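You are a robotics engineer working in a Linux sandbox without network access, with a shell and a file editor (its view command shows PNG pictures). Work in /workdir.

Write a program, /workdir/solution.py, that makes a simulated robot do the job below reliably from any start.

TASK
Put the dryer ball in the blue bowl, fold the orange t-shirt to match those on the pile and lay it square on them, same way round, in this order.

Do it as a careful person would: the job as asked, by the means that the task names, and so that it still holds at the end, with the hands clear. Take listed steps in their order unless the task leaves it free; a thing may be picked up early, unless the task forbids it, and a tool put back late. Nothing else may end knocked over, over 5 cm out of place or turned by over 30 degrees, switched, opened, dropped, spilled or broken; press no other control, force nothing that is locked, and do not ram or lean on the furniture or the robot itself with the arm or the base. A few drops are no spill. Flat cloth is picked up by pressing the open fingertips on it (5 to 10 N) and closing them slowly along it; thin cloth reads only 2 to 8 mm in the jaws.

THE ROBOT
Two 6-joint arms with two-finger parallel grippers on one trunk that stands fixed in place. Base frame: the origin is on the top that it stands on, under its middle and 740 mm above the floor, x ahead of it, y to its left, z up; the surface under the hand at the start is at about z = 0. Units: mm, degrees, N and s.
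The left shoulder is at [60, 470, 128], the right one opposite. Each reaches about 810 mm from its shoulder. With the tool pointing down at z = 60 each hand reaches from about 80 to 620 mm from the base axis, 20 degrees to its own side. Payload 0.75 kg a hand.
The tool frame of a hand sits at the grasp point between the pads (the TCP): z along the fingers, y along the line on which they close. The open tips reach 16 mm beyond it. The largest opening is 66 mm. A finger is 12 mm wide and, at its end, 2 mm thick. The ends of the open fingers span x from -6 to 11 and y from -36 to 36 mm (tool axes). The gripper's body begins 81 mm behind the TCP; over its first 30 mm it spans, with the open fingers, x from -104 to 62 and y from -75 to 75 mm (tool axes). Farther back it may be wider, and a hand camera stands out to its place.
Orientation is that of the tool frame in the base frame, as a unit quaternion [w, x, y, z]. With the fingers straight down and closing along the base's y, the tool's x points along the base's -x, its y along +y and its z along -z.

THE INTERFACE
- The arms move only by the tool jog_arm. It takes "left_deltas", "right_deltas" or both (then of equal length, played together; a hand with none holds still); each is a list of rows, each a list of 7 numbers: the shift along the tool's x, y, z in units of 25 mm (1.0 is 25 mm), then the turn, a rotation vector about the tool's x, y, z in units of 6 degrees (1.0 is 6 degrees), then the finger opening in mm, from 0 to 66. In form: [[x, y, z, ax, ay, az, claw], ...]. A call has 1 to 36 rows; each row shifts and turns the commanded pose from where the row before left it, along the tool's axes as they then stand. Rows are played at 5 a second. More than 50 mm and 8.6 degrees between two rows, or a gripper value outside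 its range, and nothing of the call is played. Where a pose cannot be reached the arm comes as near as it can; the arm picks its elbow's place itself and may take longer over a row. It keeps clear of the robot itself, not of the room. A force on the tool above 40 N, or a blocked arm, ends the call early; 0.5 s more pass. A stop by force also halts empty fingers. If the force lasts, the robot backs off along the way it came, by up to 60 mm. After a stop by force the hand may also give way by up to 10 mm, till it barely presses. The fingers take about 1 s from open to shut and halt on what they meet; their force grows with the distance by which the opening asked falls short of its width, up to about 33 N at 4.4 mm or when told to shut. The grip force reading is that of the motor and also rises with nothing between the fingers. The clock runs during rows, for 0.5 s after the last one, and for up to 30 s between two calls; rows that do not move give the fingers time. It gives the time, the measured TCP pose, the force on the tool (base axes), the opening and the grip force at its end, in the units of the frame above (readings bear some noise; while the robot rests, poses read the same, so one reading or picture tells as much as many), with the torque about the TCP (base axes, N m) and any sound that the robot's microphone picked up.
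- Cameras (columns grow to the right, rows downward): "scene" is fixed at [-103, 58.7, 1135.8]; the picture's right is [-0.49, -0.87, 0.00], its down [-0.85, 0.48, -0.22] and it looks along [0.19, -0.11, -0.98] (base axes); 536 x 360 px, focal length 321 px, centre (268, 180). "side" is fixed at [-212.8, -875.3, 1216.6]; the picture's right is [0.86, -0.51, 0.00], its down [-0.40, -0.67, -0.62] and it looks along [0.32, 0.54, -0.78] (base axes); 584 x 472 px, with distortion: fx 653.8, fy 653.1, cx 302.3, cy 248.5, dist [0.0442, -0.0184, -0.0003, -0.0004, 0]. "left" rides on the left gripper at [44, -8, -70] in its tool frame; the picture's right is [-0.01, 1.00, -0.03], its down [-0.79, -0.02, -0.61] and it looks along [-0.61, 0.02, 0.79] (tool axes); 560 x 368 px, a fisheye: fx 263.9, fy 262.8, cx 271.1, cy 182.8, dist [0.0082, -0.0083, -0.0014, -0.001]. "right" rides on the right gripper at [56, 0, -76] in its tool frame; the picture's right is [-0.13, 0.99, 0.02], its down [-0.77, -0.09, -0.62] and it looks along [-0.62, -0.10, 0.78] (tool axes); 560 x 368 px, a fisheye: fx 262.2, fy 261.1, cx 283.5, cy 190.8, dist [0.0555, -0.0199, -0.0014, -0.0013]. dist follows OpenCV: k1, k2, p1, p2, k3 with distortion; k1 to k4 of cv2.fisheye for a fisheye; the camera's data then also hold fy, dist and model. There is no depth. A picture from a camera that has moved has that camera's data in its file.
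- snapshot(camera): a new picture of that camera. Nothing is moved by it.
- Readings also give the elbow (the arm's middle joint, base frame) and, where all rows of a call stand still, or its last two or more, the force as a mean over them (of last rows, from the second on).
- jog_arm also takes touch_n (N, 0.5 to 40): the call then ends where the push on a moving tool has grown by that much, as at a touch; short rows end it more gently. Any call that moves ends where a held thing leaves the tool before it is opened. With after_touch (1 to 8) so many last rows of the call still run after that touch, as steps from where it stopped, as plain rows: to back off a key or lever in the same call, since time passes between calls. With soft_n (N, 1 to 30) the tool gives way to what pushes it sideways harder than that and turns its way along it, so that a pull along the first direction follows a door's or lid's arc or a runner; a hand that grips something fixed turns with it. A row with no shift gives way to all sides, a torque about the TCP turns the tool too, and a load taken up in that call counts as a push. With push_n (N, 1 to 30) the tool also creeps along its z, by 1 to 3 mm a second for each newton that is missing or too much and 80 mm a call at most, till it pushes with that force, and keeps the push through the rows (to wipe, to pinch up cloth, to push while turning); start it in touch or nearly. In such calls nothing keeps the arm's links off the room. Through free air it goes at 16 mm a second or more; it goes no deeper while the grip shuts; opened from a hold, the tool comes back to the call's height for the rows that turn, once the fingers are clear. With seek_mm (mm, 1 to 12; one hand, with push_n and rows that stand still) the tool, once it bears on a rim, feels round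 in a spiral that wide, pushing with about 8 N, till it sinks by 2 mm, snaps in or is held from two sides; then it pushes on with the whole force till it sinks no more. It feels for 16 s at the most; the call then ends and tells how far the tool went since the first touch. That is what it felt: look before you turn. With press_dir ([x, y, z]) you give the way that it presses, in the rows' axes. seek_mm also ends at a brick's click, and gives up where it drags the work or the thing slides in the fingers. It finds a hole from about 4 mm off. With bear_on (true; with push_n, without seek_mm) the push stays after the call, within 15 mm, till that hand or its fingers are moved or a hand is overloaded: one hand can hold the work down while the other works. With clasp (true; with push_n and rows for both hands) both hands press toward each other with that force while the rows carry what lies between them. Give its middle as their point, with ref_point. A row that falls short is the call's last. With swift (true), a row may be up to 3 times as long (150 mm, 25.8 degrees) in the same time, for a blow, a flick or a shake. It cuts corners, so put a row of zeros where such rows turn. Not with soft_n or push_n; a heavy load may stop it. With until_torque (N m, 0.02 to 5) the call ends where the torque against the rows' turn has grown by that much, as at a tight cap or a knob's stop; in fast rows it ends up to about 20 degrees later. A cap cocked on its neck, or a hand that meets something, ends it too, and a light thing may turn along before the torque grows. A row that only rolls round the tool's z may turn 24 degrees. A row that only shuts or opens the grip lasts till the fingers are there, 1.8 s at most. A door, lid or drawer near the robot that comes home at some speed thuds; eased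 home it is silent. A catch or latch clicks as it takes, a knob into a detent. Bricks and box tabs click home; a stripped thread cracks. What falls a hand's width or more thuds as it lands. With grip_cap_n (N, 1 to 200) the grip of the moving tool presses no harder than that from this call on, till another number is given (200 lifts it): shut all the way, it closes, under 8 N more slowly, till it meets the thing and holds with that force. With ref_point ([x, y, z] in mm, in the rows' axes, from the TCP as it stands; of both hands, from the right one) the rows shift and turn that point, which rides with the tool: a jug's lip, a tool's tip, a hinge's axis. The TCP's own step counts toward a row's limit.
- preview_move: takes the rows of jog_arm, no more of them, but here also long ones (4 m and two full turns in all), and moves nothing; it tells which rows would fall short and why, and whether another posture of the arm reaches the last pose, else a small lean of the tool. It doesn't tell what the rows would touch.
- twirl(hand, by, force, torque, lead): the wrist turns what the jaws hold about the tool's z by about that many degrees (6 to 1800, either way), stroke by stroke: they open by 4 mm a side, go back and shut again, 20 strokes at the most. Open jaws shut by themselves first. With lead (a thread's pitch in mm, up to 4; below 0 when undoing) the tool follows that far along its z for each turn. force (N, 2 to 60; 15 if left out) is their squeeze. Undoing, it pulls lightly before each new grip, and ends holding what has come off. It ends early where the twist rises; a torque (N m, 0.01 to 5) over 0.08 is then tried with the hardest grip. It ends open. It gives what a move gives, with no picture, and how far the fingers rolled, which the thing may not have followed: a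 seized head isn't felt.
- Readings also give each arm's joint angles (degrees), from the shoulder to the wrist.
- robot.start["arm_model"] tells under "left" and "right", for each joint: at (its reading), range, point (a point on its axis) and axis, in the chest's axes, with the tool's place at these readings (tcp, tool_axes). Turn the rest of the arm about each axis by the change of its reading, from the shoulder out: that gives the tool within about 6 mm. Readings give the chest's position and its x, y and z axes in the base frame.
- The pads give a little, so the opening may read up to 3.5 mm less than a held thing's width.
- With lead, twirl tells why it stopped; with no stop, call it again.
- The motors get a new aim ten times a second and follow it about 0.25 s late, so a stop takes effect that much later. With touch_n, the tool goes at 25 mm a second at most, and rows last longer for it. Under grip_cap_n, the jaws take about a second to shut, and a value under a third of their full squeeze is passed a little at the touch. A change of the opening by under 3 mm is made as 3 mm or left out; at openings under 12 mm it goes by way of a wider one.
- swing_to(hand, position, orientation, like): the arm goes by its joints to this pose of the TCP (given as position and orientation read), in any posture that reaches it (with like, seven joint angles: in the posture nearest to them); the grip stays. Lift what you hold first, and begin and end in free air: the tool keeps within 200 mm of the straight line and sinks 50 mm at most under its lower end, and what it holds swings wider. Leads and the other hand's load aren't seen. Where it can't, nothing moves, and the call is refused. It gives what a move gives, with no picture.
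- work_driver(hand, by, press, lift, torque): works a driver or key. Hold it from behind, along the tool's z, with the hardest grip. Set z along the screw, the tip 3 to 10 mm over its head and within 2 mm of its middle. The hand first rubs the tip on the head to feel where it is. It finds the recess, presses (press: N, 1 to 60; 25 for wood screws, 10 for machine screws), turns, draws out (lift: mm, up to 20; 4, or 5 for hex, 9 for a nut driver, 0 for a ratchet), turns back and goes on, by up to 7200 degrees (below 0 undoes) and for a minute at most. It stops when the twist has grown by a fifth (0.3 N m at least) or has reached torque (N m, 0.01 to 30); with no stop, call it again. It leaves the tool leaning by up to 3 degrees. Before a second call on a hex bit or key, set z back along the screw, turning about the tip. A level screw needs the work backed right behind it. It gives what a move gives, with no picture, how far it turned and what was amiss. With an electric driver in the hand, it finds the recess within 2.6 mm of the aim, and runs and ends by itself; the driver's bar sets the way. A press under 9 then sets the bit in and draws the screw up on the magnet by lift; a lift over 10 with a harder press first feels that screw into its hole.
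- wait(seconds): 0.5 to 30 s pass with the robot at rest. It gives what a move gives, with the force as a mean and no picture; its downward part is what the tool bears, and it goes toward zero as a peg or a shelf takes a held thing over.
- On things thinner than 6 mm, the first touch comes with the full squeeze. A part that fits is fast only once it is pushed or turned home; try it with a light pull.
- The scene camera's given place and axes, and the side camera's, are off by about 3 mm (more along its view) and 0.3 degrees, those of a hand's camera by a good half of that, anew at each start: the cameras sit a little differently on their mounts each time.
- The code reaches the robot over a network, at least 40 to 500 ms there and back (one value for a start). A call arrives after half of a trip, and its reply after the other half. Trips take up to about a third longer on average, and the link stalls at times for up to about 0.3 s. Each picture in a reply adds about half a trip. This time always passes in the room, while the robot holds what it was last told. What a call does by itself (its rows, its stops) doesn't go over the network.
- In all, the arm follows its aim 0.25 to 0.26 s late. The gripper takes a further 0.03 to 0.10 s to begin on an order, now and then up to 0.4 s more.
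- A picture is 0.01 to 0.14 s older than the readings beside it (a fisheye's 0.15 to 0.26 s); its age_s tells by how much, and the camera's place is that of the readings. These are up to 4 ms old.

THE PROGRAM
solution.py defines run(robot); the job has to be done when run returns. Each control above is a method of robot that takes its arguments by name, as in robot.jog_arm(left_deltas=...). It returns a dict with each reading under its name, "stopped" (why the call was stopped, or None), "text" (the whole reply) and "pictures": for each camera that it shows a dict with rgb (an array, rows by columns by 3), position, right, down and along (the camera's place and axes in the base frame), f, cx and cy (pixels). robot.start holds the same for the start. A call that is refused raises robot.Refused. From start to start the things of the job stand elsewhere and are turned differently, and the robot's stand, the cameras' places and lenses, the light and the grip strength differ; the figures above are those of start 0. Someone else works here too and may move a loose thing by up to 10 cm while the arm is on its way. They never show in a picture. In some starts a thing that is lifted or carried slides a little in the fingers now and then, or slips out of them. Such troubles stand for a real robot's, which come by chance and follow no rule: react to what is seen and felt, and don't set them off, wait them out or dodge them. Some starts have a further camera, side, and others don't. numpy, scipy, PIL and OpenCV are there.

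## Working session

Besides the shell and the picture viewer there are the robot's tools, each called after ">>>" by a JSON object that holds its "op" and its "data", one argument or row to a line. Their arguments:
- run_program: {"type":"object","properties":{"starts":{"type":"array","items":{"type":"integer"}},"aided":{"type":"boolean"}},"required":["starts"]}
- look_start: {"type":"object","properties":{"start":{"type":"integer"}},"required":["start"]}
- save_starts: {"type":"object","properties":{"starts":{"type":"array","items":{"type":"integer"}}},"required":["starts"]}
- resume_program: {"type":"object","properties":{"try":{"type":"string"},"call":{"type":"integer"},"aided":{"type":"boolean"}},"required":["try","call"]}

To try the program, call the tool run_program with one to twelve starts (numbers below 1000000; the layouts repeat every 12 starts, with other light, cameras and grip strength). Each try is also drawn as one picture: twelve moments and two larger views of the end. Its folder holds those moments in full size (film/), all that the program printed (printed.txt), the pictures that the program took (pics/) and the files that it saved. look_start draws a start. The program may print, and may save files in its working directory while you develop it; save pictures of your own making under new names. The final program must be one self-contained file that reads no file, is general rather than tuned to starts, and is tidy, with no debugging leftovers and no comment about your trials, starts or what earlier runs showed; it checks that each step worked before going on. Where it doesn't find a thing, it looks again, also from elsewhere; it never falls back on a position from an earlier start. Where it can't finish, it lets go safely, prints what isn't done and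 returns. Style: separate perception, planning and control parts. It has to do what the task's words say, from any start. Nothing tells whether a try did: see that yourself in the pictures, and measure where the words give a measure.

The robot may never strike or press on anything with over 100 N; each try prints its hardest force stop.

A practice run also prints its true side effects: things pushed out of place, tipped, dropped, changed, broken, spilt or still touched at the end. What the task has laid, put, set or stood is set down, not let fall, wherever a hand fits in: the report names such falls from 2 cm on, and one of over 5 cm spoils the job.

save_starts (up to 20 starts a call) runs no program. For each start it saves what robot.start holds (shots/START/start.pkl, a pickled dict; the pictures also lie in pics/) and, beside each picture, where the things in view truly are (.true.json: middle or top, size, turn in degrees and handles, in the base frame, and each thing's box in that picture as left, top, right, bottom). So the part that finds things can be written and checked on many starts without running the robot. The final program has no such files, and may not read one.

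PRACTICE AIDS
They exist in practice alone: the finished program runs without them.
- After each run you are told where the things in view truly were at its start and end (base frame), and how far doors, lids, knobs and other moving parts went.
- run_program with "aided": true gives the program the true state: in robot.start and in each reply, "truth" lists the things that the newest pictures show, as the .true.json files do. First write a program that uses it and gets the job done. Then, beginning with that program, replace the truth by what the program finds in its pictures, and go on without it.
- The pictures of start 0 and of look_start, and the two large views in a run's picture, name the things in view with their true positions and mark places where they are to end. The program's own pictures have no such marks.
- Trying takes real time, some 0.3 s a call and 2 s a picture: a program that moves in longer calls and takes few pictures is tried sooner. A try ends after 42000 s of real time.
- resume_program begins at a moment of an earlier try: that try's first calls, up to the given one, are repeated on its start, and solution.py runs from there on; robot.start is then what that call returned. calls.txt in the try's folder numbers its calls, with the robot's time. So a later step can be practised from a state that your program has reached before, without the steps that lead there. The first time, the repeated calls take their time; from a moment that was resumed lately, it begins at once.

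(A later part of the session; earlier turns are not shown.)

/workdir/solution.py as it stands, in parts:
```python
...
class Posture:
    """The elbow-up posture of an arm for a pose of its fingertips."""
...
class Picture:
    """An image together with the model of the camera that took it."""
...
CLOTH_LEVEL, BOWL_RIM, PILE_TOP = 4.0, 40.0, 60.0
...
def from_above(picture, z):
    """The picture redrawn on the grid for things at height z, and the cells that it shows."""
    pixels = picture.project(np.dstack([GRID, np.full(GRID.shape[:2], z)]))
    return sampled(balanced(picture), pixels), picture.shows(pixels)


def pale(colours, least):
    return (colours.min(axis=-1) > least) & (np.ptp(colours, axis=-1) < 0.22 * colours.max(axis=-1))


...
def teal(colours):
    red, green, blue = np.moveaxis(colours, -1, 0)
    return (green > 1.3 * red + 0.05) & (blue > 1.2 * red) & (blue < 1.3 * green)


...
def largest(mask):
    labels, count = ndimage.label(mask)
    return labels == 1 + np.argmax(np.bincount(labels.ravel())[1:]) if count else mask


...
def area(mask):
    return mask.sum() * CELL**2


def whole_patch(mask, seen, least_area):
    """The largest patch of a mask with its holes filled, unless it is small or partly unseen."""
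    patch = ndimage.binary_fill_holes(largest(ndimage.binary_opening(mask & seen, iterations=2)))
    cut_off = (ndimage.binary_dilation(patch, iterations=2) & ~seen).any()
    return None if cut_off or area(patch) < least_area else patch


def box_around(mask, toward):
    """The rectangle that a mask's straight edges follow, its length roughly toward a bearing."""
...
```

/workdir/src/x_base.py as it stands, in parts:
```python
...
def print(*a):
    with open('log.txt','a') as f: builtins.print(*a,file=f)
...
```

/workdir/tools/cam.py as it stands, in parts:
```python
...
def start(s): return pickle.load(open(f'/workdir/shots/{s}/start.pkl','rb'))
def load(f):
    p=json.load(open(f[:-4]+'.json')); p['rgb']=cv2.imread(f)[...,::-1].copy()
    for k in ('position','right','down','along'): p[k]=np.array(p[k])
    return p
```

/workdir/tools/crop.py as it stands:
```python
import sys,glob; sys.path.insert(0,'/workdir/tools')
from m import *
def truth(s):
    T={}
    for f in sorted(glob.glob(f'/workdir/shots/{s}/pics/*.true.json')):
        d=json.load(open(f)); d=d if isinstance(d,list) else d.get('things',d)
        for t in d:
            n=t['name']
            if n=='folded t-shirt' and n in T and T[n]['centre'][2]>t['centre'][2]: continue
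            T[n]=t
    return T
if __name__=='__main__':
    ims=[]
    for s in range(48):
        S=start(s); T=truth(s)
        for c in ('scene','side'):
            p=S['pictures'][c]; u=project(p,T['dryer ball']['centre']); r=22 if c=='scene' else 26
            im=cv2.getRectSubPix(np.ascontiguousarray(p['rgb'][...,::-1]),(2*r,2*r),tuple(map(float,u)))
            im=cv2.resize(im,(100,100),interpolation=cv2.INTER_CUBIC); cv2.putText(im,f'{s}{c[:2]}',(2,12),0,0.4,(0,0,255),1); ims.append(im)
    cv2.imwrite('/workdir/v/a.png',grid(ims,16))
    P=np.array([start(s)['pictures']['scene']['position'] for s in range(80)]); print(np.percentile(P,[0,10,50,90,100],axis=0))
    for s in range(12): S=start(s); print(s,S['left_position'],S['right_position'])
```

>>> {"op": "run_program", "data": {
  "starts": [204,205,206,207,208,209,210,211,212,213,214,215],
  "aided": true
}}

```text
start 204: the program crashed; ended at 83 s after 53 calls; force stops 0; side effects: child tee is still touched; picture: runs/011_start204/film.png
truly, at the start (base frame, mm): dryer ball middle [100.0, 258.0, 27.0], turned 71.0 degrees; blue bowl top [272.0, -494.0, 3.0], turned 97.0 degrees; orange t-shirt middle [270.0, -110.0, 20.0], its own corners (two of the hem, then the upper outer ends) [[311.0, -109.0, 2.0], [319.0, -85.0, 1.0], [238.0, -19.0, 1.0], [392.0, -172.0, 1.0]], the middle of its top edge [281.0, -158.0, 1.0], 28% lying open; folded t-shirt middle [336.0, 383.0, 51.0], turned 91.0 degrees; folded t-shirt middle [328.0, 375.0, 30.0], turned 92.0 degrees; folded t-shirt middle [334.0, 384.0, 10.0], turned 89.0 degrees; enamel bowl middle [272.0, -494.0, 19.0], turned 97.0 degrees; side brush middle [265.0, 832.0, 41.0], turned 88.0 degrees
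truly, at the end (base frame, mm): dryer ball middle [278.0, -492.0, 31.0], turned -20.0 degrees; blue bowl top [272.0, -494.0, 3.0], turned 97.0 degrees; orange t-shirt middle [269.0, -110.0, 19.0], its own corners (two of the hem, then the upper outer ends) [[311.0, -109.0, 2.0], [319.0, -85.0, 1.0], [235.0, -18.0, 0.0], [392.0, -184.0, 1.0]], the middle of its top edge [281.0, -158.0, 1.0], 28% lying open; enamel bowl middle [272.0, -494.0, 19.0], turned 97.0 degrees; folded t-shirt middle [328.0, 375.0, 30.0], turned 92.0 degrees; folded t-shirt middle [336.0, 383.0, 51.0], turned 91.0 degrees; folded t-shirt middle [334.0, 384.0, 10.0], turned 89.0 degrees
Traceback (most recent call last):
  File "solution.py", line 1144, in run
    g=sleeve_grips(sh); sh=j.handle(sh,g,stretch_paths(g,room),20,8)
                           ~~~~~~~~^^^^^^^^^^^^^^^^^^^^^^^^^^^^^^^^^
  File "solution.py", line 1087, in handle
    self.take(shirt, grips, z, spread)
    ~~~~~~~~~^^^^^^^^^^^^^^^^^^^^^^^^^
  File "solution.py", line 1084, in take
    self.rig.pinch(grips)
    ~~~~~~~~~~~~~~^^^^^^^
  File "solution.py", line 965, in pinch
    self.move({hand: [Waypoint(self.arms[hand].goal.tip + share * at_height(grip.slide, 0),
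    ~~~~~~~~~^^^^^^^^^^^^^^^^^^^^^^^^^^^^^^^^^^^^^^^^^^^^^^^^^^^^^^^^^^^^^^^^^^^^^^^^^^^^^^
  File "solution.py", line 910, in move
    self._play(rows, options)
    ~~~~~~~~~~^^^^^^^^^^^^^^^
  File "solution.py", line 929, in _play
    raise Setback(f"a move was cut short ({reply['stopped'] or 'out of reach'})")
<run_path>.Setback: a move was cut short (stopped in row 2 (left hand): the held thing left the tool; the commanded pose is now the measured one)

start 205: the program crashed; ended at 109 s after 62 calls; force stops 0; side effects: child tee is still touched; picture: runs/011_start205/film.png
truly, at the start (base frame, mm): dryer ball middle [56.0, 200.0, 26.0], turned -123.0 degrees; blue bowl top [237.0, -402.0, 3.0], turned 83.0 degrees; orange t-shirt middle [157.0, -86.0, 20.0], its own corners (two of the hem, then the upper outer ends) [[199.0, -91.0, 2.0], [209.0, -69.0, 0.0], [139.0, 8.0, 0.0], [269.0, -166.0, 1.0]], the middle of its top edge [161.0, -135.0, 0.0], 28% lying open; enamel bowl middle [237.0, -402.0, 20.0], turned 83.0 degrees; folded t-shirt middle [291.0, 293.0, 51.0], turned 96.0 degrees; folded t-shirt middle [285.0, 283.0, 30.0], turned 97.0 degrees; folded t-shirt middle [289.0, 289.0, 9.0], turned 95.0 degrees; side brush middle [284.0, 767.0, 39.0], turned 84.0 degrees
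truly, at the end (base frame, mm): dryer ball middle [235.0, -404.0, 30.0], turned -131.0 degrees; blue bowl top [237.0, -402.0, 3.0], turned 83.0 degrees; orange t-shirt middle [243.0, -28.0, 225.0], its own corners (two of the hem, then the upper outer ends) [[385.0, -49.0, 448.0], [97.0, 0.0, 433.0], [72.0, -16.0, 107.0], [420.0, -12.0, 103.0]], the middle of its top edge [256.0, -21.0, 26.0], 15% lying open
Traceback (most recent call last):
  File "solution.py", line 1147, in run
    j.take(sh,g); rig.move(lift); rig.move(lay,swift=swift); rig.let_go(g); sh=j.look_at_shirt()
                  ~~~~~~~~^^^^^^
  File "solution.py", line 910, in move
    self._play(rows, options)
    ~~~~~~~~~~^^^^^^^^^^^^^^^
  File "solution.py", line 929, in _play
    raise Setback(f"a move was cut short ({reply['stopped'] or 'out of reach'})")
<run_path>.Setback: a move was cut short (out of reach)

start 206: the program crashed; ended at 144 s after 72 calls; force stops 0; side effects: child tee is still touched; picture: runs/011_start206/film.png
truly, at the start (base frame, mm): dryer ball middle [105.0, 292.0, 21.0], turned 118.0 degrees; blue bowl top [294.0, -416.0, -2.0], turned 52.0 degrees; orange t-shirt middle [205.0, -49.0, 15.0], its own corners (two of the hem, then the upper outer ends) [[239.0, -72.0, -4.0], [259.0, -58.0, -4.0], [233.0, 43.0, -5.0], [267.0, -171.0, -4.0]], the middle of its top edge [185.0, -94.0, -5.0], 29% lying open; enamel bowl middle [294.0, -416.0, 13.0], turned 52.0 degrees; folded t-shirt middle [301.0, 358.0, 46.0], turned 93.0 degrees; folded t-shirt middle [294.0, 351.0, 25.0], turned 95.0 degrees; folded t-shirt middle [300.0, 360.0, 4.0], turned 92.0 degrees
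truly, at the end (base frame, mm): dryer ball middle [293.0, -414.0, 25.0], turned 44.0 degrees; blue bowl top [294.0, -416.0, -2.0], turned 52.0 degrees; orange t-shirt middle [223.0, 35.0, 226.0], its own corners (two of the hem, then the upper outer ends) [[370.0, 24.0, 439.0], [88.0, 45.0, 446.0], [50.0, 53.0, 109.0], [393.0, 69.0, 92.0]], the middle of its top edge [221.0, 39.0, 26.0], 16% lying open
Traceback (most recent call last):
  File "solution.py", line 1147, in run
    j.take(sh,g); rig.move(lift); rig.move(lay,swift=swift); rig.let_go(g); sh=j.look_at_shirt()
                  ~~~~~~~~^^^^^^
  File "solution.py", line 910, in move
    self._play(rows, options)
    ~~~~~~~~~~^^^^^^^^^^^^^^^
  File "solution.py", line 929, in _play
    raise Setback(f"a move was cut short ({reply['stopped'] or 'out of reach'})")
<run_path>.Setback: a move was cut short (out of reach)

start 207: the program crashed; ended at 157 s after 69 calls; force stops 0; side effects: child tee is still touched; picture: runs/011_start207/film.png
truly, at the start (base frame, mm): dryer ball middle [18.0, 328.0, 21.0], turned -59.0 degrees; blue bowl top [158.0, -292.0, 0.0], turned 103.0 degrees; orange t-shirt middle [242.0, -38.0, 17.0], its own corners (two of the hem, then the upper outer ends) [[281.0, -51.0, -1.0], [296.0, -32.0, -2.0], [244.0, 59.0, -3.0], [334.0, -139.0, -2.0]], the middle of its top edge [235.0, -86.0, -3.0], 29% lying open; folded t-shirt middle [233.0, 254.0, 48.0], turned 107.0 degrees; folded t-shirt middle [229.0, 243.0, 27.0], turned 108.0 degrees; folded t-shirt middle [232.0, 250.0, 6.0], turned 105.0 degrees; enamel bowl middle [158.0, -292.0, 17.0], turned 103.0 degrees
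truly, at the end (base frame, mm): dryer ball middle [156.0, -293.0, 25.0], turned -63.0 degrees; blue bowl top [158.0, -292.0, 0.0], turned 103.0 degrees; orange t-shirt middle [264.0, -51.0, 242.0], its own corners (two of the hem, then the upper outer ends) [[411.0, -90.0, 454.0], [122.0, -3.0, 436.0], [105.0, -10.0, 127.0], [443.0, -86.0, 109.0]], the middle of its top edge [268.0, -35.0, 40.0], 14% lying open
Traceback (most recent call last):
  File "solution.py", line 1147, in run
    j.take(sh,g); rig.move(lift); rig.move(lay,swift=swift); rig.let_go(g); sh=j.look_at_shirt()
                  ~~~~~~~~^^^^^^
  File "solution.py", line 910, in move
    self._play(rows, options)
    ~~~~~~~~~~^^^^^^^^^^^^^^^
  File "solution.py", line 929, in _play
    raise Setback(f"a move was cut short ({reply['stopped'] or 'out of reach'})")
<run_path>.Setback: a move was cut short (out of reach)

start 208: the program crashed; ended at 96 s after 51 calls; force stops 0; side effects: child tee is still touched; picture: runs/011_start208/film.png
truly, at the start (base frame, mm): dryer ball middle [73.0, 311.0, 24.0], turned 72.0 degrees; blue bowl top [357.0, -252.0, 4.0], turned 75.0 degrees; orange t-shirt middle [249.0, 45.0, 21.0], its own corners (two of the hem, then the upper outer ends) [[280.0, 17.0, 2.0], [301.0, 28.0, 1.0], [290.0, 132.0, 1.0], [293.0, -85.0, 2.0]], the middle of its top edge [224.0, 3.0, 1.0], 28% lying open; folded t-shirt middle [284.0, 332.0, 52.0], turned 89.0 degrees; enamel bowl middle [357.0, -252.0, 20.0], turned 75.0 degrees; folded t-shirt middle [276.0, 326.0, 31.0], turned 90.0 degrees; folded t-shirt middle [283.0, 334.0, 10.0], turned 88.0 degrees
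truly, at the end (base frame, mm): dryer ball middle [361.0, -249.0, 28.0], turned 30.0 degrees; blue bowl top [357.0, -252.0, 4.0], turned 75.0 degrees; orange t-shirt middle [249.0, 45.0, 21.0], its own corners (two of the hem, then the upper outer ends) [[280.0, 16.0, 3.0], [301.0, 28.0, 1.0], [290.0, 134.0, 1.0], [286.0, -90.0, 1.0]], the middle of its top edge [223.0, 3.0, 1.0], 28% lying open; folded t-shirt middle [276.0, 326.0, 31.0], turned 90.0 degrees; enamel bowl middle [357.0, -252.0, 20.0], turned 75.0 degrees; folded t-shirt middle [283.0, 334.0, 10.0], turned 88.0 degrees; folded t-shirt middle [284.0, 332.0, 52.0], turned 89.0 degrees
Traceback (most recent call last):
  File "solution.py", line 1144, in run
    g=sleeve_grips(sh); sh=j.handle(sh,g,stretch_paths(g,room),20,8)
                           ~~~~~~~~^^^^^^^^^^^^^^^^^^^^^^^^^^^^^^^^^
  File "solution.py", line 1087, in handle
    self.take(shirt, grips, z, spread)
    ~~~~~~~~~^^^^^^^^^^^^^^^^^^^^^^^^^
  File "solution.py", line 1084, in take
    self.rig.pinch(grips)
    ~~~~~~~~~~~~~~^^^^^^^
  File "solution.py", line 965, in pinch
    self.move({hand: [Waypoint(self.arms[hand].goal.tip + share * at_height(grip.slide, 0),
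    ~~~~~~~~~^^^^^^^^^^^^^^^^^^^^^^^^^^^^^^^^^^^^^^^^^^^^^^^^^^^^^^^^^^^^^^^^^^^^^^^^^^^^^^
  File "solution.py", line 910, in move
    self._play(rows, options)
    ~~~~~~~~~~^^^^^^^^^^^^^^^
  File "solution.py", line 929, in _play
    raise Setback(f"a move was cut short ({reply['stopped'] or 'out of reach'})")
<run_path>.Setback: a move was cut short (stopped in row 1 (left hand): the held thing left the tool; the commanded pose is now the measured one)

start 209: the program crashed; ended at 129 s after 64 calls; force stops 0; side effects: child tee is still touched; picture: runs/011_start209/film.png
truly, at the start (base frame, mm): dryer ball middle [72.0, 268.0, 24.0], turned 17.0 degrees; blue bowl top [266.0, -323.0, 2.0], turned 69.0 degrees; orange t-shirt middle [296.0, -90.0, 18.0], its own corners (two of the hem, then the upper outer ends) [[328.0, -117.0, 0.0], [349.0, -104.0, -1.0], [333.0, -1.0, -1.0], [346.0, -218.0, -1.0]], the middle of its top edge [272.0, -133.0, -1.0], 29% lying open; enamel bowl middle [266.0, -323.0, 17.0], turned 69.0 degrees; folded t-shirt middle [307.0, 313.0, 50.0], turned 84.0 degrees; folded t-shirt middle [301.0, 312.0, 28.0], turned 85.0 degrees; folded t-shirt middle [308.0, 320.0, 8.0], turned 82.0 degrees
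truly, at the end (base frame, mm): dryer ball middle [273.0, -318.0, 27.0], turned -28.0 degrees; blue bowl top [266.0, -323.0, 2.0], turned 69.0 degrees; orange t-shirt middle [227.0, -18.0, 229.0], its own corners (two of the hem, then the upper outer ends) [[366.0, -35.0, 453.0], [80.0, 9.0, 446.0], [67.0, 11.0, 110.0], [396.0, -68.0, 105.0]], the middle of its top edge [242.0, -12.0, 30.0], 16% lying open
Traceback (most recent call last):
  File "solution.py", line 1147, in run
    j.take(sh,g); rig.move(lift); rig.move(lay,swift=swift); rig.let_go(g); sh=j.look_at_shirt()
                  ~~~~~~~~^^^^^^
  File "solution.py", line 910, in move
    self._play(rows, options)
    ~~~~~~~~~~^^^^^^^^^^^^^^^
  File "solution.py", line 929, in _play
    raise Setback(f"a move was cut short ({reply['stopped'] or 'out of reach'})")
<run_path>.Setback: a move was cut short (out of reach)

start 210: the program crashed; ended at 156 s after 69 calls; force stops 0; side effects: child tee is still touched; picture: runs/011_start210/film.png
truly, at the start (base frame, mm): dryer ball middle [23.0, 187.0, 17.0], turned -88.0 degrees; blue bowl top [365.0, -310.0, -6.0], turned 94.0 degrees; orange t-shirt middle [180.0, -134.0, 11.0], its own corners (two of the hem, then the upper outer ends) [[211.0, -162.0, -7.0], [232.0, -150.0, -8.0], [219.0, -46.0, -9.0], [226.0, -264.0, -8.0]], the middle of its top edge [155.0, -177.0, -8.0], 28% lying open; enamel bowl middle [365.0, -310.0, 11.0], turned 94.0 degrees; folded t-shirt middle [312.0, 358.0, 42.0], turned 102.0 degrees; folded t-shirt middle [307.0, 350.0, 21.0], turned 103.0 degrees; folded t-shirt middle [311.0, 355.0, 0.0], turned 100.0 degrees
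truly, at the end (base frame, mm): dryer ball middle [368.0, -308.0, 21.0], turned -127.0 degrees; blue bowl top [365.0, -310.0, -6.0], turned 94.0 degrees; orange t-shirt middle [233.0, 37.0, 227.0], its own corners (two of the hem, then the upper outer ends) [[375.0, 32.0, 446.0], [88.0, 53.0, 439.0], [33.0, 45.0, 114.0], [457.0, 57.0, 123.0]], the middle of its top edge [235.0, 46.0, 27.0], 16% lying open
Traceback (most recent call last):
  File "solution.py", line 1147, in run
    j.take(sh,g); rig.move(lift); rig.move(lay,swift=swift); rig.let_go(g); sh=j.look_at_shirt()
                  ~~~~~~~~^^^^^^
  File "solution.py", line 910, in move
    self._play(rows, options)
    ~~~~~~~~~~^^^^^^^^^^^^^^^
  File "solution.py", line 929, in _play
    raise Setback(f"a move was cut short ({reply['stopped'] or 'out of reach'})")
<run_path>.Setback: a move was cut short (out of reach)

start 211: the program crashed; ended at 141 s after 73 calls; force stops 0; side effects: child tee is still touched; picture: runs/011_start211/film.png
truly, at the start (base frame, mm): dryer ball middle [33.0, 269.0, 16.0], turned -140.0 degrees; blue bowl top [150.0, -222.0, -6.0], turned 103.0 degrees; orange t-shirt middle [242.0, 55.0, 11.0], its own corners (two of the hem, then the upper outer ends) [[281.0, 40.0, -7.0], [297.0, 59.0, -8.0], [248.0, 151.0, -9.0], [330.0, -50.0, -8.0]], the middle of its top edge [233.0, 7.0, -8.0], 29% lying open; folded t-shirt middle [318.0, 385.0, 42.0], turned 100.0 degrees; folded t-shirt middle [312.0, 374.0, 21.0], turned 101.0 degrees; folded t-shirt middle [316.0, 382.0, 0.0], turned 98.0 degrees; enamel bowl middle [150.0, -222.0, 9.0], turned 103.0 degrees
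truly, at the end (base frame, mm): dryer ball middle [146.0, -232.0, 20.0], turned -135.0 degrees; blue bowl top [150.0, -222.0, -6.0], turned 103.0 degrees; orange t-shirt middle [218.0, -24.0, 232.0], its own corners (two of the hem, then the upper outer ends) [[368.0, -24.0, 444.0], [90.0, -18.0, 431.0], [53.0, -17.0, 120.0], [378.0, -3.0, 91.0]], the middle of its top edge [210.0, -16.0, 32.0], 14% lying open
Traceback (most recent call last):
  File "solution.py", line 1147, in run
    j.take(sh,g); rig.move(lift); rig.move(lay,swift=swift); rig.let_go(g); sh=j.look_at_shirt()
                  ~~~~~~~~^^^^^^
  File "solution.py", line 910, in move
    self._play(rows, options)
    ~~~~~~~~~~^^^^^^^^^^^^^^^
  File "solution.py", line 929, in _play
    raise Setback(f"a move was cut short ({reply['stopped'] or 'out of reach'})")
<run_path>.Setback: a move was cut short (out of reach)

start 212: the program crashed; ended at 136 s after 67 calls; force stops 0; side effects: child tee is still touched; picture: runs/011_start212/film.png
truly, at the start (base frame, mm): dryer ball middle [11.0, 204.0, 25.0], turned -77.0 degrees; blue bowl top [224.0, -253.0, 3.0], turned 101.0 degrees; orange t-shirt middle [243.0, 22.0, 20.0], its own corners (two of the hem, then the upper outer ends) [[284.0, 13.0, 1.0], [297.0, 34.0, 0.0], [236.0, 118.0, 0.0], [346.0, -69.0, 1.0]], the middle of its top edge [242.0, -27.0, 0.0], 29% lying open; enamel bowl middle [224.0, -253.0, 19.0], turned 101.0 degrees; folded t-shirt middle [305.0, 393.0, 51.0], turned 89.0 degrees; folded t-shirt middle [297.0, 386.0, 30.0], turned 90.0 degrees; folded t-shirt middle [305.0, 394.0, 9.0], turned 88.0 degrees
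truly, at the end (base frame, mm): dryer ball middle [223.0, -253.0, 29.0], turned -81.0 degrees; blue bowl top [224.0, -253.0, 3.0], turned 101.0 degrees; orange t-shirt middle [221.0, 29.0, 233.0], its own corners (two of the hem, then the upper outer ends) [[351.0, 41.0, 455.0], [79.0, 27.0, 446.0], [35.0, 4.0, 117.0], [442.0, 67.0, 128.0]], the middle of its top edge [223.0, 34.0, 31.0], 17% lying open
Traceback (most recent call last):
  File "solution.py", line 1147, in run
    j.take(sh,g); rig.move(lift); rig.move(lay,swift=swift); rig.let_go(g); sh=j.look_at_shirt()
                  ~~~~~~~~^^^^^^
  File "solution.py", line 910, in move
    self._play(rows, options)
    ~~~~~~~~~~^^^^^^^^^^^^^^^
  File "solution.py", line 929, in _play
    raise Setback(f"a move was cut short ({reply['stopped'] or 'out of reach'})")
<run_path>.Setback: a move was cut short (out of reach)

start 213: the program crashed; ended at 46 s after 20 calls; force stops 0; side effects: none; picture: runs/011_start213/film.png
truly, at the start (base frame, mm): dryer ball middle [-4.0, 279.0, 23.0], turned 82.0 degrees; blue bowl top [240.0, -349.0, 2.0], turned 61.0 degrees; orange t-shirt middle [230.0, 13.0, 19.0], its own corners (two of the hem, then the upper outer ends) [[270.0, 0.0, 1.0], [285.0, 20.0, -1.0], [231.0, 109.0, -1.0], [325.0, -87.0, 0.0]], the middle of its top edge [225.0, -36.0, -1.0], 29% lying open; folded t-shirt middle [204.0, 274.0, 50.0], turned 92.0 degrees; folded t-shirt middle [196.0, 268.0, 29.0], turned 93.0 degrees; enamel bowl middle [240.0, -349.0, 18.0], turned 61.0 degrees; folded t-shirt middle [204.0, 277.0, 8.0], turned 90.0 degrees
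truly, at the end (base frame, mm): dryer ball middle [-4.0, 279.0, 23.0], turned 82.0 degrees; blue bowl top [240.0, -349.0, 2.0], turned 61.0 degrees; orange t-shirt middle [230.0, 13.0, 19.0], its own corners (two of the hem, then the upper outer ends) [[270.0, 0.0, 1.0], [285.0, 20.0, -1.0], [231.0, 109.0, -1.0], [325.0, -87.0, 0.0]], the middle of its top edge [225.0, -36.0, -1.0], 29% lying open; enamel bowl middle [240.0, -349.0, 18.0], turned 61.0 degrees; folded t-shirt middle [204.0, 274.0, 50.0], turned 92.0 degrees; folded t-shirt middle [196.0, 268.0, 29.0], turned 93.0 degrees; folded t-shirt middle [204.0, 277.0, 8.0], turned 90.0 degrees; side brush middle [192.0, 840.0, 39.0], turned 91.0 degrees
Traceback (most recent call last):
  File "solution.py", line 1139, in run
    j.survey(); spot=j.room.handover_spot(j.look_at_shirt())
    ~~~~~~~~^^
  File "solution.py", line 1027, in survey
    pile = self.search(find_pile, "the pile", 1)
  File "solution.py", line 1006, in search
    raise Setback(f"{name} was not found")
<run_path>.Setback: the pile was not found

start 214: the program crashed; ended at 137 s after 69 calls; force stops 0; side effects: child tee is still touched; picture: runs/011_start214/film.png
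truly, at the start (base frame, mm): dryer ball middle [-5.0, 331.0, 19.0], turned 40.0 degrees; blue bowl top [257.0, -308.0, -2.0], turned 53.0 degrees; orange t-shirt middle [179.0, -21.0, 15.0], its own corners (two of the hem, then the upper outer ends) [[221.0, -27.0, -3.0], [232.0, -6.0, -4.0], [165.0, 74.0, -5.0], [289.0, -104.0, -4.0]], the middle of its top edge [182.0, -70.0, -4.0], 29% lying open; enamel bowl middle [257.0, -308.0, 15.0], turned 53.0 degrees; folded t-shirt middle [281.0, 317.0, 46.0], turned 80.0 degrees; folded t-shirt middle [275.0, 320.0, 25.0], turned 81.0 degrees; folded t-shirt middle [282.0, 324.0, 4.0], turned 79.0 degrees
truly, at the end (base frame, mm): dryer ball middle [253.0, -299.0, 23.0], turned 83.0 degrees; blue bowl top [256.0, -307.0, -2.0], turned 54.0 degrees; orange t-shirt middle [234.0, 38.0, 231.0], its own corners (two of the hem, then the upper outer ends) [[376.0, 21.0, 445.0], [91.0, 59.0, 445.0], [60.0, 50.0, 119.0], [456.0, 43.0, 122.0]], the middle of its top edge [235.0, 45.0, 30.0], 14% lying open
Traceback (most recent call last):
  File "solution.py", line 1147, in run
    j.take(sh,g); rig.move(lift); rig.move(lay,swift=swift); rig.let_go(g); sh=j.look_at_shirt()
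                  ~~~~~~~~^^^^^^
  File "solution.py", line 910, in move
    self._play(rows, options)
    ~~~~~~~~~~^^^^^^^^^^^^^^^
  File "solution.py", line 929, in _play
    raise Setback(f"a move was cut short ({reply['stopped'] or 'out of reach'})")
<run_path>.Setback: a move was cut short (out of reach)

start 215: the program crashed; ended at 146 s after 71 calls; force stops 0; side effects: child tee is still touched; picture: runs/011_start215/film.png
truly, at the start (base frame, mm): dryer ball middle [52.0, 163.0, 23.0], turned 119.0 degrees; blue bowl top [221.0, -325.0, 0.0], turned 64.0 degrees; orange t-shirt middle [160.0, -83.0, 17.0], its own corners (two of the hem, then the upper outer ends) [[192.0, -110.0, -1.0], [213.0, -98.0, -3.0], [197.0, 6.0, -3.0], [210.0, -211.0, -2.0]], the middle of its top edge [136.0, -127.0, -3.0], 29% lying open; enamel bowl middle [221.0, -325.0, 17.0], turned 64.0 degrees; folded t-shirt middle [272.0, 296.0, 48.0], turned 105.0 degrees; folded t-shirt middle [267.0, 287.0, 27.0], turned 106.0 degrees; folded t-shirt middle [271.0, 292.0, 6.0], turned 104.0 degrees
truly, at the end (base frame, mm): dryer ball middle [221.0, -331.0, 27.0], turned 123.0 degrees; blue bowl top [221.0, -325.0, 0.0], turned 64.0 degrees; orange t-shirt middle [266.0, 164.0, 129.0], its own corners (two of the hem, then the upper outer ends) [[407.0, 127.0, 345.0], [137.0, 178.0, 308.0], [66.0, 183.0, 10.0], [421.0, 91.0, 7.0]], the middle of its top edge [249.0, 160.0, -2.0], 20% lying open; folded t-shirt middle [272.0, 296.0, 48.0], turned 105.0 degrees; folded t-shirt middle [267.0, 287.0, 27.0], turned 106.0 degrees; folded t-shirt middle [271.0, 292.0, 6.0], turned 104.0 degrees
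Traceback (most recent call last):
  File "solution.py", line 1147, in run
    j.take(sh,g); rig.move(lift); rig.move(lay,swift=swift); rig.let_go(g); sh=j.look_at_shirt()
                                  ~~~~~~~~^^^^^^^^^^^^^^^^^
  File "solution.py", line 910, in move
    self._play(rows, options)
    ~~~~~~~~~~^^^^^^^^^^^^^^^
  File "solution.py", line 929, in _play
    raise Setback(f"a move was cut short ({reply['stopped'] or 'out of reach'})")
<run_path>.Setback: a move was cut short (out of reach)
```

```bash
cd /workdir/runs; cut -c1-260 011_start205/log.txt; for d in 011_*; do echo $d; tail -2 $d/log.txt | cut -c1-420; done
```

```text
[1 2s/1] search/park l[341 499 195] e[ 1 -1 -3] F[7 0 2] w66.0 L0 | r[ 338 -498 197] e[-2 2 -1] F[-5 1 -2] w66.0 L1
   true ball [56.0, 200.0, 26.0]
   truth 2 [[199, -91, 2], [209, -69, 0], [139, 8, 0], [269, -166, 1]] neck [161.0, -135.0, 0.0] open 0.28 top 66.0 box [[136, 38], [59, -163], [267, -196], [267, 17]]
found the pile Box(frame=F([291.6 291.4],6.5), length=np.float64(213.70120400142204), width=np.float64(177.67761210570808))
   truth 3 [[199, -91, 2], [209, -69, 0], [139, 8, 0], [269, -166, 1]] neck [161.0, -135.0, 0.0] open 0.28 top 66.0 box [[136, 38], [59, -163], [267, -196], [267, 17]]
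found the blue bowl Round(centre=array([ 234.7, -403.8]), radius=55.74070358276367)
   truth 4 [[199, -91, 2], [209, -69, 0], [139, 8, 0], [269, -166, 1]] neck [161.0, -135.0, 0.0] open 0.28 top 66.0 box [[136, 38], [59, -163], [267, -196], [267, 17]]
   edge 0.75
found the table's edge F([449.5 -47.2],-6.0)
   truth 5 [[199, -91, 2], [209, -69, 0], [139, 8, 0], [269, -166, 1]] neck [161.0, -135.0, 0.0] open 0.28 top 66.0 box [[136, 38], [59, -163], [267, -196], [267, 17]]
[6 6s/8] run/feel_table l[343 1 24] e[1 1 0] F[ 0 -1 3] w19.6 L1
[7 7s/9] run/feel_table l[343 1 14] e[1 1 0] F[ 0 -1 3] w19.6 L1
[8 8s/9] run/feel_table l[343 1 10] e[1 1 0] F[1 0 4] w19.6 L1
[9 9s/10] run/feel_table l[344 1 7] e[2 1 1] F[ 1 -1 3] w19.6 L1
[10 9s/11] run/feel_table l[344 1 3] e[2 1 1] F[0 0 3] w19.6 L1
[11 10s/11] run/feel_table l[344 1 1] e[2 1 3] F[0 0 8] w19.6 L1
[12 11s/12] run/feel_table l[344 1 0] e[2 1 6] F[ 0 -1 14] w19.6 L1
[13 15s/15] run/park l[339 502 193] e[-1 2 -5] F[ 0 0 -5] w19.6 L1
[14 18s/17] run/feel_table r[343 0 28] e[1 0 4] F[0 1 3] w20.1 L1
[15 19s/18] run/feel_table r[343 1 17] e[1 1 3] F[0 1 4] w20.1 L1
[16 20s/19] run/feel_table r[343 0 12] e[1 0 2] F[0 1 2] w20.1 L1
[17 21s/20] run/feel_table r[342 0 8] e[0 0 2] F[1 3 3] w20.1 L1
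[18 22s/20] run/feel_table r[342 0 4] e[0 0 2] F[1 2 3] w20.1 L1
[19 22s/21] run/feel_table r[343 0 0] e[1 0 2] F[1 1 4] w20.1 L1
[20 23s/21] run/feel_table r[342 0 0] e[0 0 6] F[-1 -1 10] w20.0 L1
[21 27s/24] run/park r[ 339 -498 193] e[-1 2 -5] F[ 1 0 -5] w20.1 L1
   truth 22 [[199, -91, 2], [209, -69, 0], [139, 8, 0], [269, -166, 1]] neck [161.0, -135.0, 0.0] open 0.28 top 66.0 box [[136, 38], [59, -163], [267, -196], [267, 17]]
found the blue bowl Round(centre=array([ 234.9, -404.1]), radius=55.72843551635742)
   truth 23 [[199, -91, 2], [209, -69, 0], [139, 8, 0], [269, -166, 1]] neck [161.0, -135.0, 0.0] open 0.28 top 66.0 box [[136, 38], [59, -163], [267, -196], [267, 17]]
   ball 0.74 [ 56. 203.]
found the dryer ball Round(centre=array([ 56., 203.]), radius=np.float64(24.0))
   truth 24 [[199, -91, 2], [209, -69, 0], [139, 8, 0], [269, -166, 1]] neck [161.0, -135.0, 0.0] open 0.28 top 66.0 box [[136, 38], [59, -163], [267, -196], [267, 17]]
[25 32s/31] put_ball_in_bowl/pick_ball l[ 60 205 71] e[ 4 2 -1] F[0 0 4] w66.0 L1
   ball 0.74 [ 51. 189.]
[27 35s/35] put_ball_in_bowl/pick_ball l[ 50 188 9] e[ 3 1 -1] F[ 0 -1 4] w66.0 L1
[28 36s/37] put_ball_in_bowl/pick_ball l[ 50 189 7] e[ 3 2 -3] F[-1 -1 2] w52.5 L1
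[29 41s/42] put_ball_in_bowl/carry_ball l[345 1 69] e[ 3 1 -1] F[1 0 2] w52.4 L1
[30 43s/44] set_ball_down/press l[343 2 7] e[4 3 3] F[ 2 -4 13] w52.5 L1
[31 44s/45] put_ball_in_bowl/set_ball_down l[343 1 3] e[ 4 3 -1] F[ 1 -2 2] w66.0 L1
[32 45s/46] put_ball_in_bowl/set_ball_down l[339 5 42] e[ 1 7 -22] F[ 2 -2 -4] w66.0 L2
[33 49s/49] search/park l[340 502 193] e[ 0 2 -5] F[ 1 0 -4] w66.0 L1
   true ball [344.0, 11.0, 26.0]
   truth 34 [[199, -91, 2], [209, -69, 0], [139, 8, 0], [269, -166, 1]] neck [161.0, -135.0, 0.0] open 0.28 top 66.0 box [[136, 38], [59, -163], [267, -196], [267, 17]]
   ball 0.34 [345.  11.]
found the dryer ball Round(centre=array([345.,  11.]), radius=np.float64(24.0))
[35 53s/54] put_ball_in_bowl/pick_ball r[345 12 73] e[0 1 1] F[0 2 3] w66.0 L1
   ball 0.55 [343.  15.]
[37 56s/58] put_ball_in_bowl/pick_ball r[346 14 14] e[2 0 0] F[0 2 3] w66.0 L1
[38 58s/60] put_ball_in_bowl/pick_ball r[345 14 11] e[ 2 0 -3] F[ 6 10 8] w53.1 L0
[39 63s/66] put_ball_in_bowl/carry_ball r[ 236 -405 73] e[ 2 -1 3] F[0 0 3] w53.1 L1
[40 65s/68] set_ball_down/press r[ 236 -403 16] e[2 0 3] F[1 0 4] w53.1 L1
[41 65s/69] set_ball_down/press r[ 235 -404 15] e[2 0 3] F[0 0 6] w53.1 L1
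[42 67s/70] put_ball_in_bowl/set_ball_down r[ 235 -403 15] e[2 0 3] F[1 1 0] w66.0 L1
[43 69s/71] put_ball_in_bowl/set_ball_down r[ 233 -404 69] e[-1 -1 -3] F[ 1 -1 -5] w66.0 L1
[44 70s/73] look_at_shirt/park r[ 341 -499 195] e[ 1 1 -3] F[-5 1 -4] w66.0 L0
   true ball [235.0, -404.0, 30.0]
   truth 45 [[199, -91, 2], [209, -69, 0], [139, 8, 0], [269, -166, 1]] neck [161.0, -135.0, 0.0] open 0.28 top 66.0 box [[136, 38], [59, -163], [267, -196], [267, 17]]
[46 75s/77] handle/take l[127 11 49] e[ 1 2 -3] F[0 0 3] w50.0 L1 | r[ 247 -185 54] e[ 2 -2 2] F[-1 1 3] w51.4 L0
   cal left 5.3 [-0.   0.   0.1 -0.1  0.4  0.1] [-0.6  1.1  0. ]
   cal right 2.8 [ 0.  -0.   0.  -0.1  0.2 -0.1] [-0.2 -0.5  0.3]
[49 77s/95] pinch/press l[129 4 1] e[ 4 -2 6] F[-1 2 14] w49.7 L1 | r[ 246 -180 2] e[4 1 4] F[ 0 -1 9] w51.1 L1
[50 80s/177] take/pinch l[135 3 1] e[10 -4 6] F[ 1 -4 14] w4.3 L2 | r[ 246 -179 2] e[4 2 4] F[ 1 1 10] w4.3 L1
[51 86s/319] run/handle l[152 148 16] e[2 1 1] F[ 0 -1 4] w4.1 L20 | r[ 154 -275 17] e[4 0 2] F[1 1 4] w4.2 L20
[53 88s/358] handle/let_go l[152 148 15] e[2 1 0] F[ 0 -1 4] w28.1 L20 | r[ 153 -275 16] e[3 0 1] F[ 1 -1 0] w28.2 L20
[54 89s/376] handle/let_go l[148 164 45] e[ 2 6 -11] F[ 1 -1 -6] w28.1 L19 | r[ 145 -288 51] e[ 0 -2 -5] F[ 1 1 -4] w28.2 L20
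[55 93s/392] look_at_shirt/park l[337 498 197] e[-3 -2 -1] F[-5 -1 -3] w28.1 L0 | r[ 337 -498 197] e[-3 2 -1] F[-4 1 -4] w28.2 L0
   truth 56 [[408, -214, 1], [394, 89, 1], [127, 152, 15], [158, -293, 1]] neck [217.0, -57.0, 3.0] open 0.69 top 28.0 box [[118, 172], [136, -301], [408, -214], [397, 87]]
Body(frame=F([410.4 -58.5],179.0), width=np.float64(316.8380355925865), match=np.float64(0.8610699221367673)) F([ 208. -234.],82.0)
[57 98s/397] run/take l[392 67 38] e[1 1 2] F[ 0 -1 4] w34.1 L1 | r[ 395 -195 39] e[1 0 3] F[1 0 3] w34.2 L0
   cal right 0.9 [ 0.  -0.   0.  -0.2  0.1 -0.2] [-0.2 -0.8  0.2]
   cal left 0.9 [0.  0.  0.1 0.7 0.7 0.5] [0.2 1.8 0.1]
[60 100s/412] pinch/press l[395 65 1] e[5 1 8] F[ 2 -3 15] w34.4 L1 | r[ 397 -194 1] e[4 1 5] F[0 0 9] w34.3 L1
[61 102s/453] take/pinch l[392 61 1] e[ 2 -4 8] F[ 2 -3 13] w2.3 L1 | r[ 395 -192 1] e[3 3 5] F[-4 -3 9] w3.1 L1
[62 109s/543] <module>/run l[106 -16 438] e[-2 -3 -7] F[0 0 1] w2.2 L42 | r[366 -42 441] e[ 1 7 -4] F[6 7 3] w2.8 L88
   !! ['right hand out of reach, approached as far as the arm can: row 30 (row 30: joint 6 at its end (1 is at the shoulder); short by 7.0 mm and 5.0 degrees)']
011_start204
[53 83s/160] take/pinch l[229 -16 0] e[ 2 2 -1] F[ 2 -3 4] w23.5 L1 | r[ 382 -186 0] e[3 4 9] F[-2 -2 3] w24.0 L1
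   !! ['stopped in row 2 (left hand): the held thing left the tool; the commanded pose is now the measured one']
011_start205
[62 109s/543] <module>/run l[106 -16 438] e[-2 -3 -7] F[0 0 1] w2.2 L42 | r[366 -42 441] e[ 1 7 -4] F[6 7 3] w2.8 L88
   !! ['right hand out of reach, approached as far as the arm can: row 30 (row 30: joint 6 at its end (1 is at the shoulder); short by 7.0 mm and 5.0 degrees)']
011_start206
[72 144s/700] <module>/run l[102 28 449] e[-3 3 4] F[ 1 -4 7] w2.4 L37 | r[360 33 436] e[ 1 8 -8] F[8 8 1] w2.4 L88
   !! ['right hand out of reach, approached as far as the arm can: row 29 (row 29: joint 6 at its end (1 is at the shoulder); short by 5.0 mm and 3.0 degrees)']
011_start207
[69 156s/723] <module>/run l[141 -19 444] e[-1 2 -1] F[ -1 10 -13] w3.2 L43 | r[397 -82 444] e[ 0 3 -1] F[7 6 2] w2.9 L88
   !! ['right hand out of reach, approached as far as the arm can: row 29 (row 29: joint 6 at its end (1 is at the shoulder); short by 5.0 mm and 4.0 degrees)']
011_start208
[51 96s/186] take/pinch l[285 139 -4] e[1 0 8] F[-1 1 4] w35.4 L1 | r[269 -83 0] e[2 2 8] F[1 2 4] w36.0 L1
   !! ['stopped in row 1 (left hand): the held thing left the tool; the commanded pose is now the measured one']
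011_start209
[64 129s/611] <module>/run l[100 -3 447] e[-2 3 1] F[ 0 -1 4] w2.3 L40 | r[364 -30 450] e[-1 4 0] F[7 6 2] w3.0 L88
   !! ['right hand out of reach, approached as far as the arm can: row 31 (row 31: joint 6 at its end (1 is at the shoulder); short by 8.0 mm and 7.0 degrees)']
011_start210
[69 155s/708] <module>/run l[105 41 448] e[-3 4 3] F[0 0 0] w3.2 L35 | r[360 37 441] e[ 0 8 -4] F[7 7 0] w2.9 L88
   !! ['right hand out of reach, approached as far as the arm can: row 28 (row 28: joint 6 at its end (1 is at the shoulder); short by 9.0 mm and 6.0 degrees)']
011_start211
[73 141s/755] <module>/run l[ 94 -13 449] e[-1 0 4] F[ 1 -1 4] w3.0 L42 | r[351 -26 446] e[-1 4 4] F[6 7 3] w3.1 L87
   !! ['right hand out of reach, approached as far as the arm can: row 30 (row 30: joint 6 at its end (1 is at the shoulder); short by 10.0 mm and 8.0 degrees)']
011_start212
[67 136s/647] <module>/run l[100 15 445] e[-4 2 0] F[-1 2 -3] w2.3 L38 | r[358 38 443] e[ 0 7 -3] F[5 7 2] w2.5 L89
   !! ['right hand out of reach, approached as far as the arm can: row 32 (row 32: joint 6 at its end (1 is at the shoulder); short by 7.0 mm and 4.0 degrees)']
011_start213
[18 41s/40] survey/search r[ 273 -400 291] e[ 0 -2 1] F[4 0 4] w66.0 L20
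[20 46s/44] search/park r[ 340 -498 200] e[0 2 2] F[0 0 4] w66.0 L1
011_start214
[69 137s/655] <module>/run l[105 55 449] e[-1 2 4] F[-1 1 0] w2.5 L33 | r[362 33 443] e[ 1 7 -3] F[7 7 1] w2.3 L89
   !! ['right hand out of reach, approached as far as the arm can: row 29 (row 29: joint 6 at its end (1 is at the shoulder); short by 8.0 mm and 6.0 degrees)']
011_start215
[71 146s/763] <module>/run l[150 170 315] e[ 66 374 303] F[ 1 -6 6] w2.2 L18 | r[405 126 341] e[ 68 371 330] F[3 9 2] w2.8 L85
   !! ["right hand out of reach, approached as far as the arm can: row 6 (row 6: the arm can't take that pose from this posture; short by 40.0 mm and 0.0 degrees)"]
```

```bash
cd /workdir/tools; python -c "
from cam import *
m=start(0)['arm_model']['right']
print(m)
"; tail -3 ../runs/011_start205/calls.txt | cut -c1-600; grep -h -E "cal |pinch" ../runs/011_start20[48]/log.txt | cut -c1-200; python mm.py 11:213 scene,left 0:4 420
```

```text
{'at': [29.1, -6.54, 0.0, 92.54, 0.18, 94.84, 29.06], 'range': [[-175.0, 175.0], [-104.0, 70.0], [0.0, 0.0], [2.0, 178.0], [-175.0, 175.0], [-105.0, 126.0], [-175.0, 175.0]], 'point': [[60.0, -470.0, -48.0], [60.0, -470.0, 0.0], [60.0, -470.0, 0.0], [81.8, -457.8, 304.9], [256.2, -360.8, 318.8], [343.3, -312.3, 325.8], [341.8, -312.7, 221.0]], 'axis': [[0.0, 0.0, 1.0], [-0.4864, 0.8738, 0.0], [0.0, 0.0, 0.0], [-0.4864, 0.8738, 0.0], [0.8716, 0.4852, 0.0697], [-0.4866, 0.8736, 0.0031], [-0.0144, -0.0044, -0.9999]], 'slides': [False, False, False, False, False, False, False], 'tcp': [340.5, -313.2, 126.0], 'tool_axes': [[-0.9999, -0.0001, 0.0136], [-0.0002, 1.0, -0.0044], [-0.0136, -0.0044, -0.9999]]}
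60 99.7 s jog_arm
61 102.1 s jog_arm
62 109.1 s jog_arm
   cal left 5.9 [ 0.1 -0.1 -0.1  0.7 -0.2 -0.2] [ 2.1 -0.1  1.3]
   cal right 6.6 [-0.   0.1  0.1 -0.2 -0.1  0.1] [ 0.8 -0.3 -1.9]
[51 81s/109] pinch/press l[233 -17 0] e[6 1 7] F[ 1 1 19] w49.5 L1 | r[ 382 -189 2] e[3 1 5] F[1 1 3] w51.8 L1
[52 81s/123] pinch/press l[232 -17 0] e[ 6 1 -1] F[-2 5 9] w49.0 L1 | r[ 383 -188 1] e[4 2 9] F[ 0 0 10] w51.5 L1
[53 83s/160] take/pinch l[229 -16 0] e[ 2 2 -1] F[ 2 -3 4] w23.5 L1 | r[ 382 -186 0] e[3 4 9] F[-2 -2 3] w24.0 L1
   cal left 4.0 [ 0.   0.2  0.2  0.1  0.  -0. ] [ 0.2  0.3 -4.2]
   cal right 4.5 [-0.1  0.1  0.  -0.3 -0.3  0. ] [ 1.1  0.1 -2.1]
[48 92s/110] pinch/press l[286 138 2] e[ 2 -1 6] F[1 0 3] w50.1 L1 | r[271 -83 2] e[3 2 6] F[1 1 5] w51.3 L1
[49 93s/136] pinch/press l[286 138 -2] e[ 2 -1 5] F[2 0 4] w50.1 L1 | r[270 -83 0] e[3 1 8] F[-2 -3 16] w50.7 L1
[50 94s/154] pinch/press l[286 138 -4] e[ 2 -2 8] F[ 0 0 11] w50.4 L1
[51 96s/186] take/pinch l[285 139 -4] e[1 0 8] F[-1 1 4] w35.4 L1 | r[269 -83 0] e[2 2 8] F[1 2 4] w36.0 L1
```

View /workdir/v/a.png

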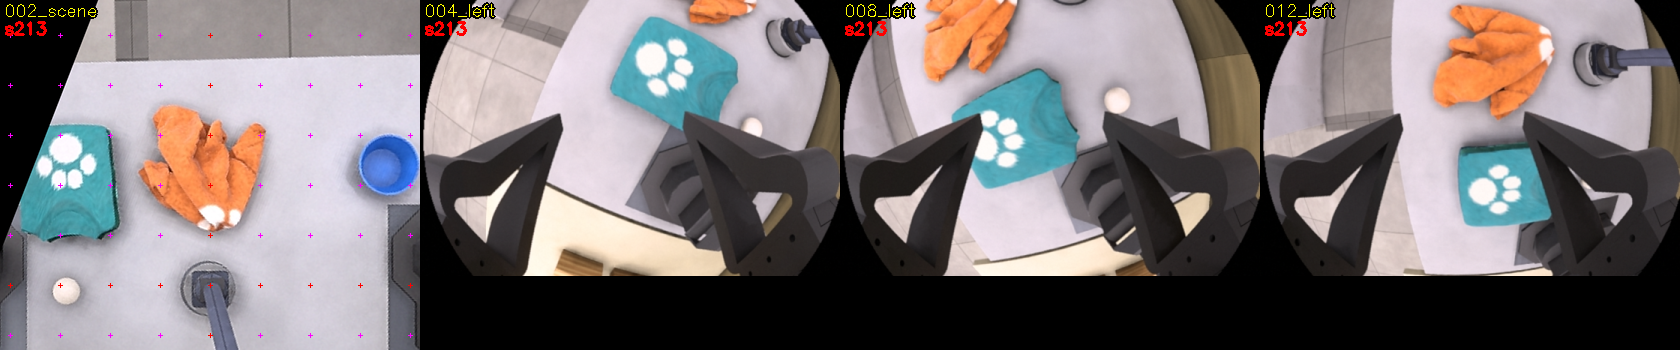

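```bash
cd /workdir/tools; cat > /tmp/t/v.py <<'E'
import sys; sys.path[:0]=['/workdir','/workdir/tools']
from crop import *
import solution as S, pickle
for st,n in ((205,62),(206,72),(215,70),(215,71)):
  for h,v in pickle.load(open(f'/workdir/runs/011_start{st}/st/{n}.pkl','rb')).items():
    for nm,p in (('cmd',v[0]),('read',v[4])):
        P=S.Posture(h,*p); print(st,h,nm,p[0],p[1].as_matrix()[:,2].round(2).tolist(),round(P.stretch),round(P.upper_arm_rise),round(P.wrist_bend),round(P.roll))
P=S.Picture(load('/workdir/runs/011_start213/pics/004_left.png'))
c,seen=S.from_above(P,60); m=S.largest(S.teal(c)&seen); print(S.area(m),S.whole_patch(S.teal(c),seen,0) is None,S.box_around(m,0))
E
python /tmp/t/v.py; ls ../runs/011_start205 ../runs/011_start205/film; python - <<'E'
import cv2,glob
fs=sorted(glob.glob('/workdir/runs/011_start205/film/*'))
im=cv2.imread('/workdir/runs/011_start205/film.png'); print(im.shape)
h=im.shape[0]; cv2.imwrite('/workdir/v/a.png',im[int(h*0.55):])
E
```

```text
205 left cmd [104.6 -16.8 447.3] [0.1, -0.67, -0.74] 588 68 88 -76
205 left read [103.  -19.5 440.6] [0.11, -0.66, -0.74] 587 68 87 -76
205 right cmd [366.3 -48.5 444.8] [0.48, 0.88, 0.07] 432 88 13 141
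205 right read [366.9 -41.6 441.2] [0.48, 0.87, -0.04] 450 87 12 -174
206 left cmd [107.4  22.9 436.3] [0.09, -0.58, -0.81] 582 72 94 -82
206 left read [104.7  25.5 440.1] [0.09, -0.59, -0.8] 580 73 93 -82
206 right cmd [361.2  24.3 436.9] [0.43, 0.9, 0.03] 474 78 9 151
206 right read [361.8  32.2 428.5] [0.44, 0.9, -0.04] 484 76 9 -174
215 left cmd [121.8 -21.5 443.4] [0.14, -0.68, -0.72] 584 69 84 -74
215 left read [119.6 -18.7 448.7] [0.15, -0.69, -0.71] 583 70 84 -74
215 right cmd [369.4 -64.4 445.5] [0.5, 0.86, 0.01] 434 90 12 169
215 right read [369.6 -59.3 440.6] [0.5, 0.86, -0.04] 441 90 13 -175
215 left cmd [  89.4 -203.5    9.9] [0.02, -0.44, -0.9] 584 23 56 -77
215 left read [154.9 170.6 312.8] [0.11, -0.29, -0.95] 462 98 89 -63
215 right cmd [ 335.2 -242.3   11.2] [-0.01, 0.02, -1.0] 369 67 52 -131
215 right read [402.9 129.2 341.4] [0.5, 0.86, -0.09] 529 55 1 -95
26860.0 False Box(frame=F([205.2 271.9],3.9), length=np.float64(214.03269405127708), width=np.float64(180.17373368576852))
../runs/011_start205:
calls.txt
film
film.png
log.txt
pics
printed.txt
solution.py
st

../runs/011_start205/film:
00_0s.png
01_2s.png
02_8s.png
03_20s.png
04_27s.png
05_35s.png
06_49s.png
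07_63s.png
08_71s.png
09_86s.png
10_98s.png
11_109s.png
(1000, 1280, 3)
```

View /workdir/v/a.png

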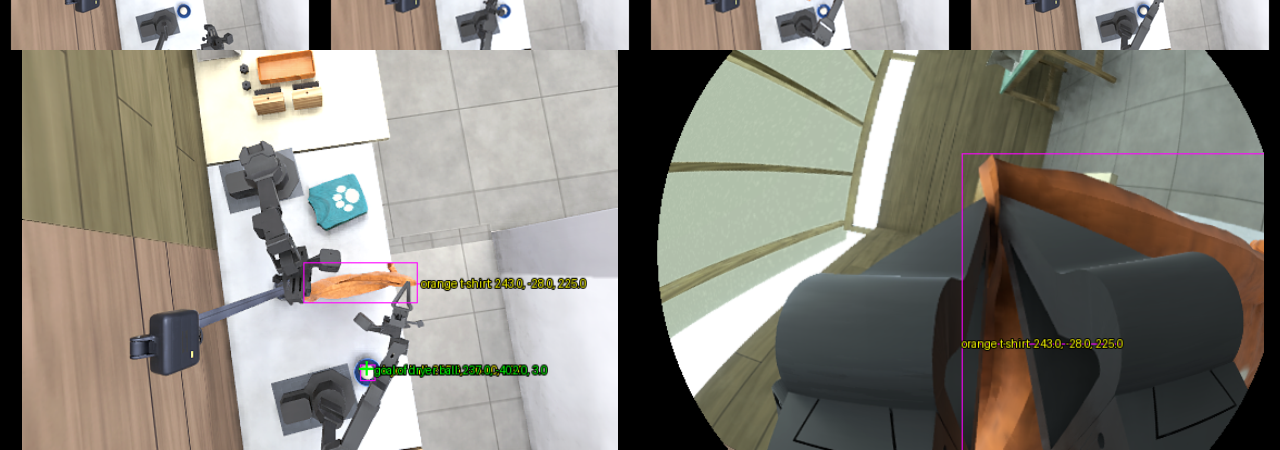

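```bash
cd /workdir/tools; cat > /tmp/t/v.py <<'E'
import sys; sys.path[:0]=['/workdir','/workdir/tools']
from crop import *
import solution as S, pickle
from solution import *
P=S.Picture(load('/workdir/runs/011_start213/pics/004_left.png'))
colours, seen = from_above(P, PILE_TOP)
stack = whole_patch(teal(colours), seen, 0); print(area(stack))
light = colours[..., 1]
top_ = whole_patch(stack & (light > 0.75 * np.median(light[stack])), seen, 0); print(area(top_), area(top_ & pale(colours, 0.7)))
s=np.s_[140:300,370:520]
cv2.imwrite('/workdir/v/a.png',np.hstack([np.clip(colours[s][...,::-1]*180,0,255)]+[np.dstack([m[s]*255]*3) for m in (teal(colours),stack,top_)]))
E
python /tmp/t/v.py
```

```text
33400.0
33228.0 6168.0[ WARN:0@0.345] global loadsave.cpp:1063 imwrite_ Unsupported depth image for selected encoder is fallbacked to CV_8U.
```

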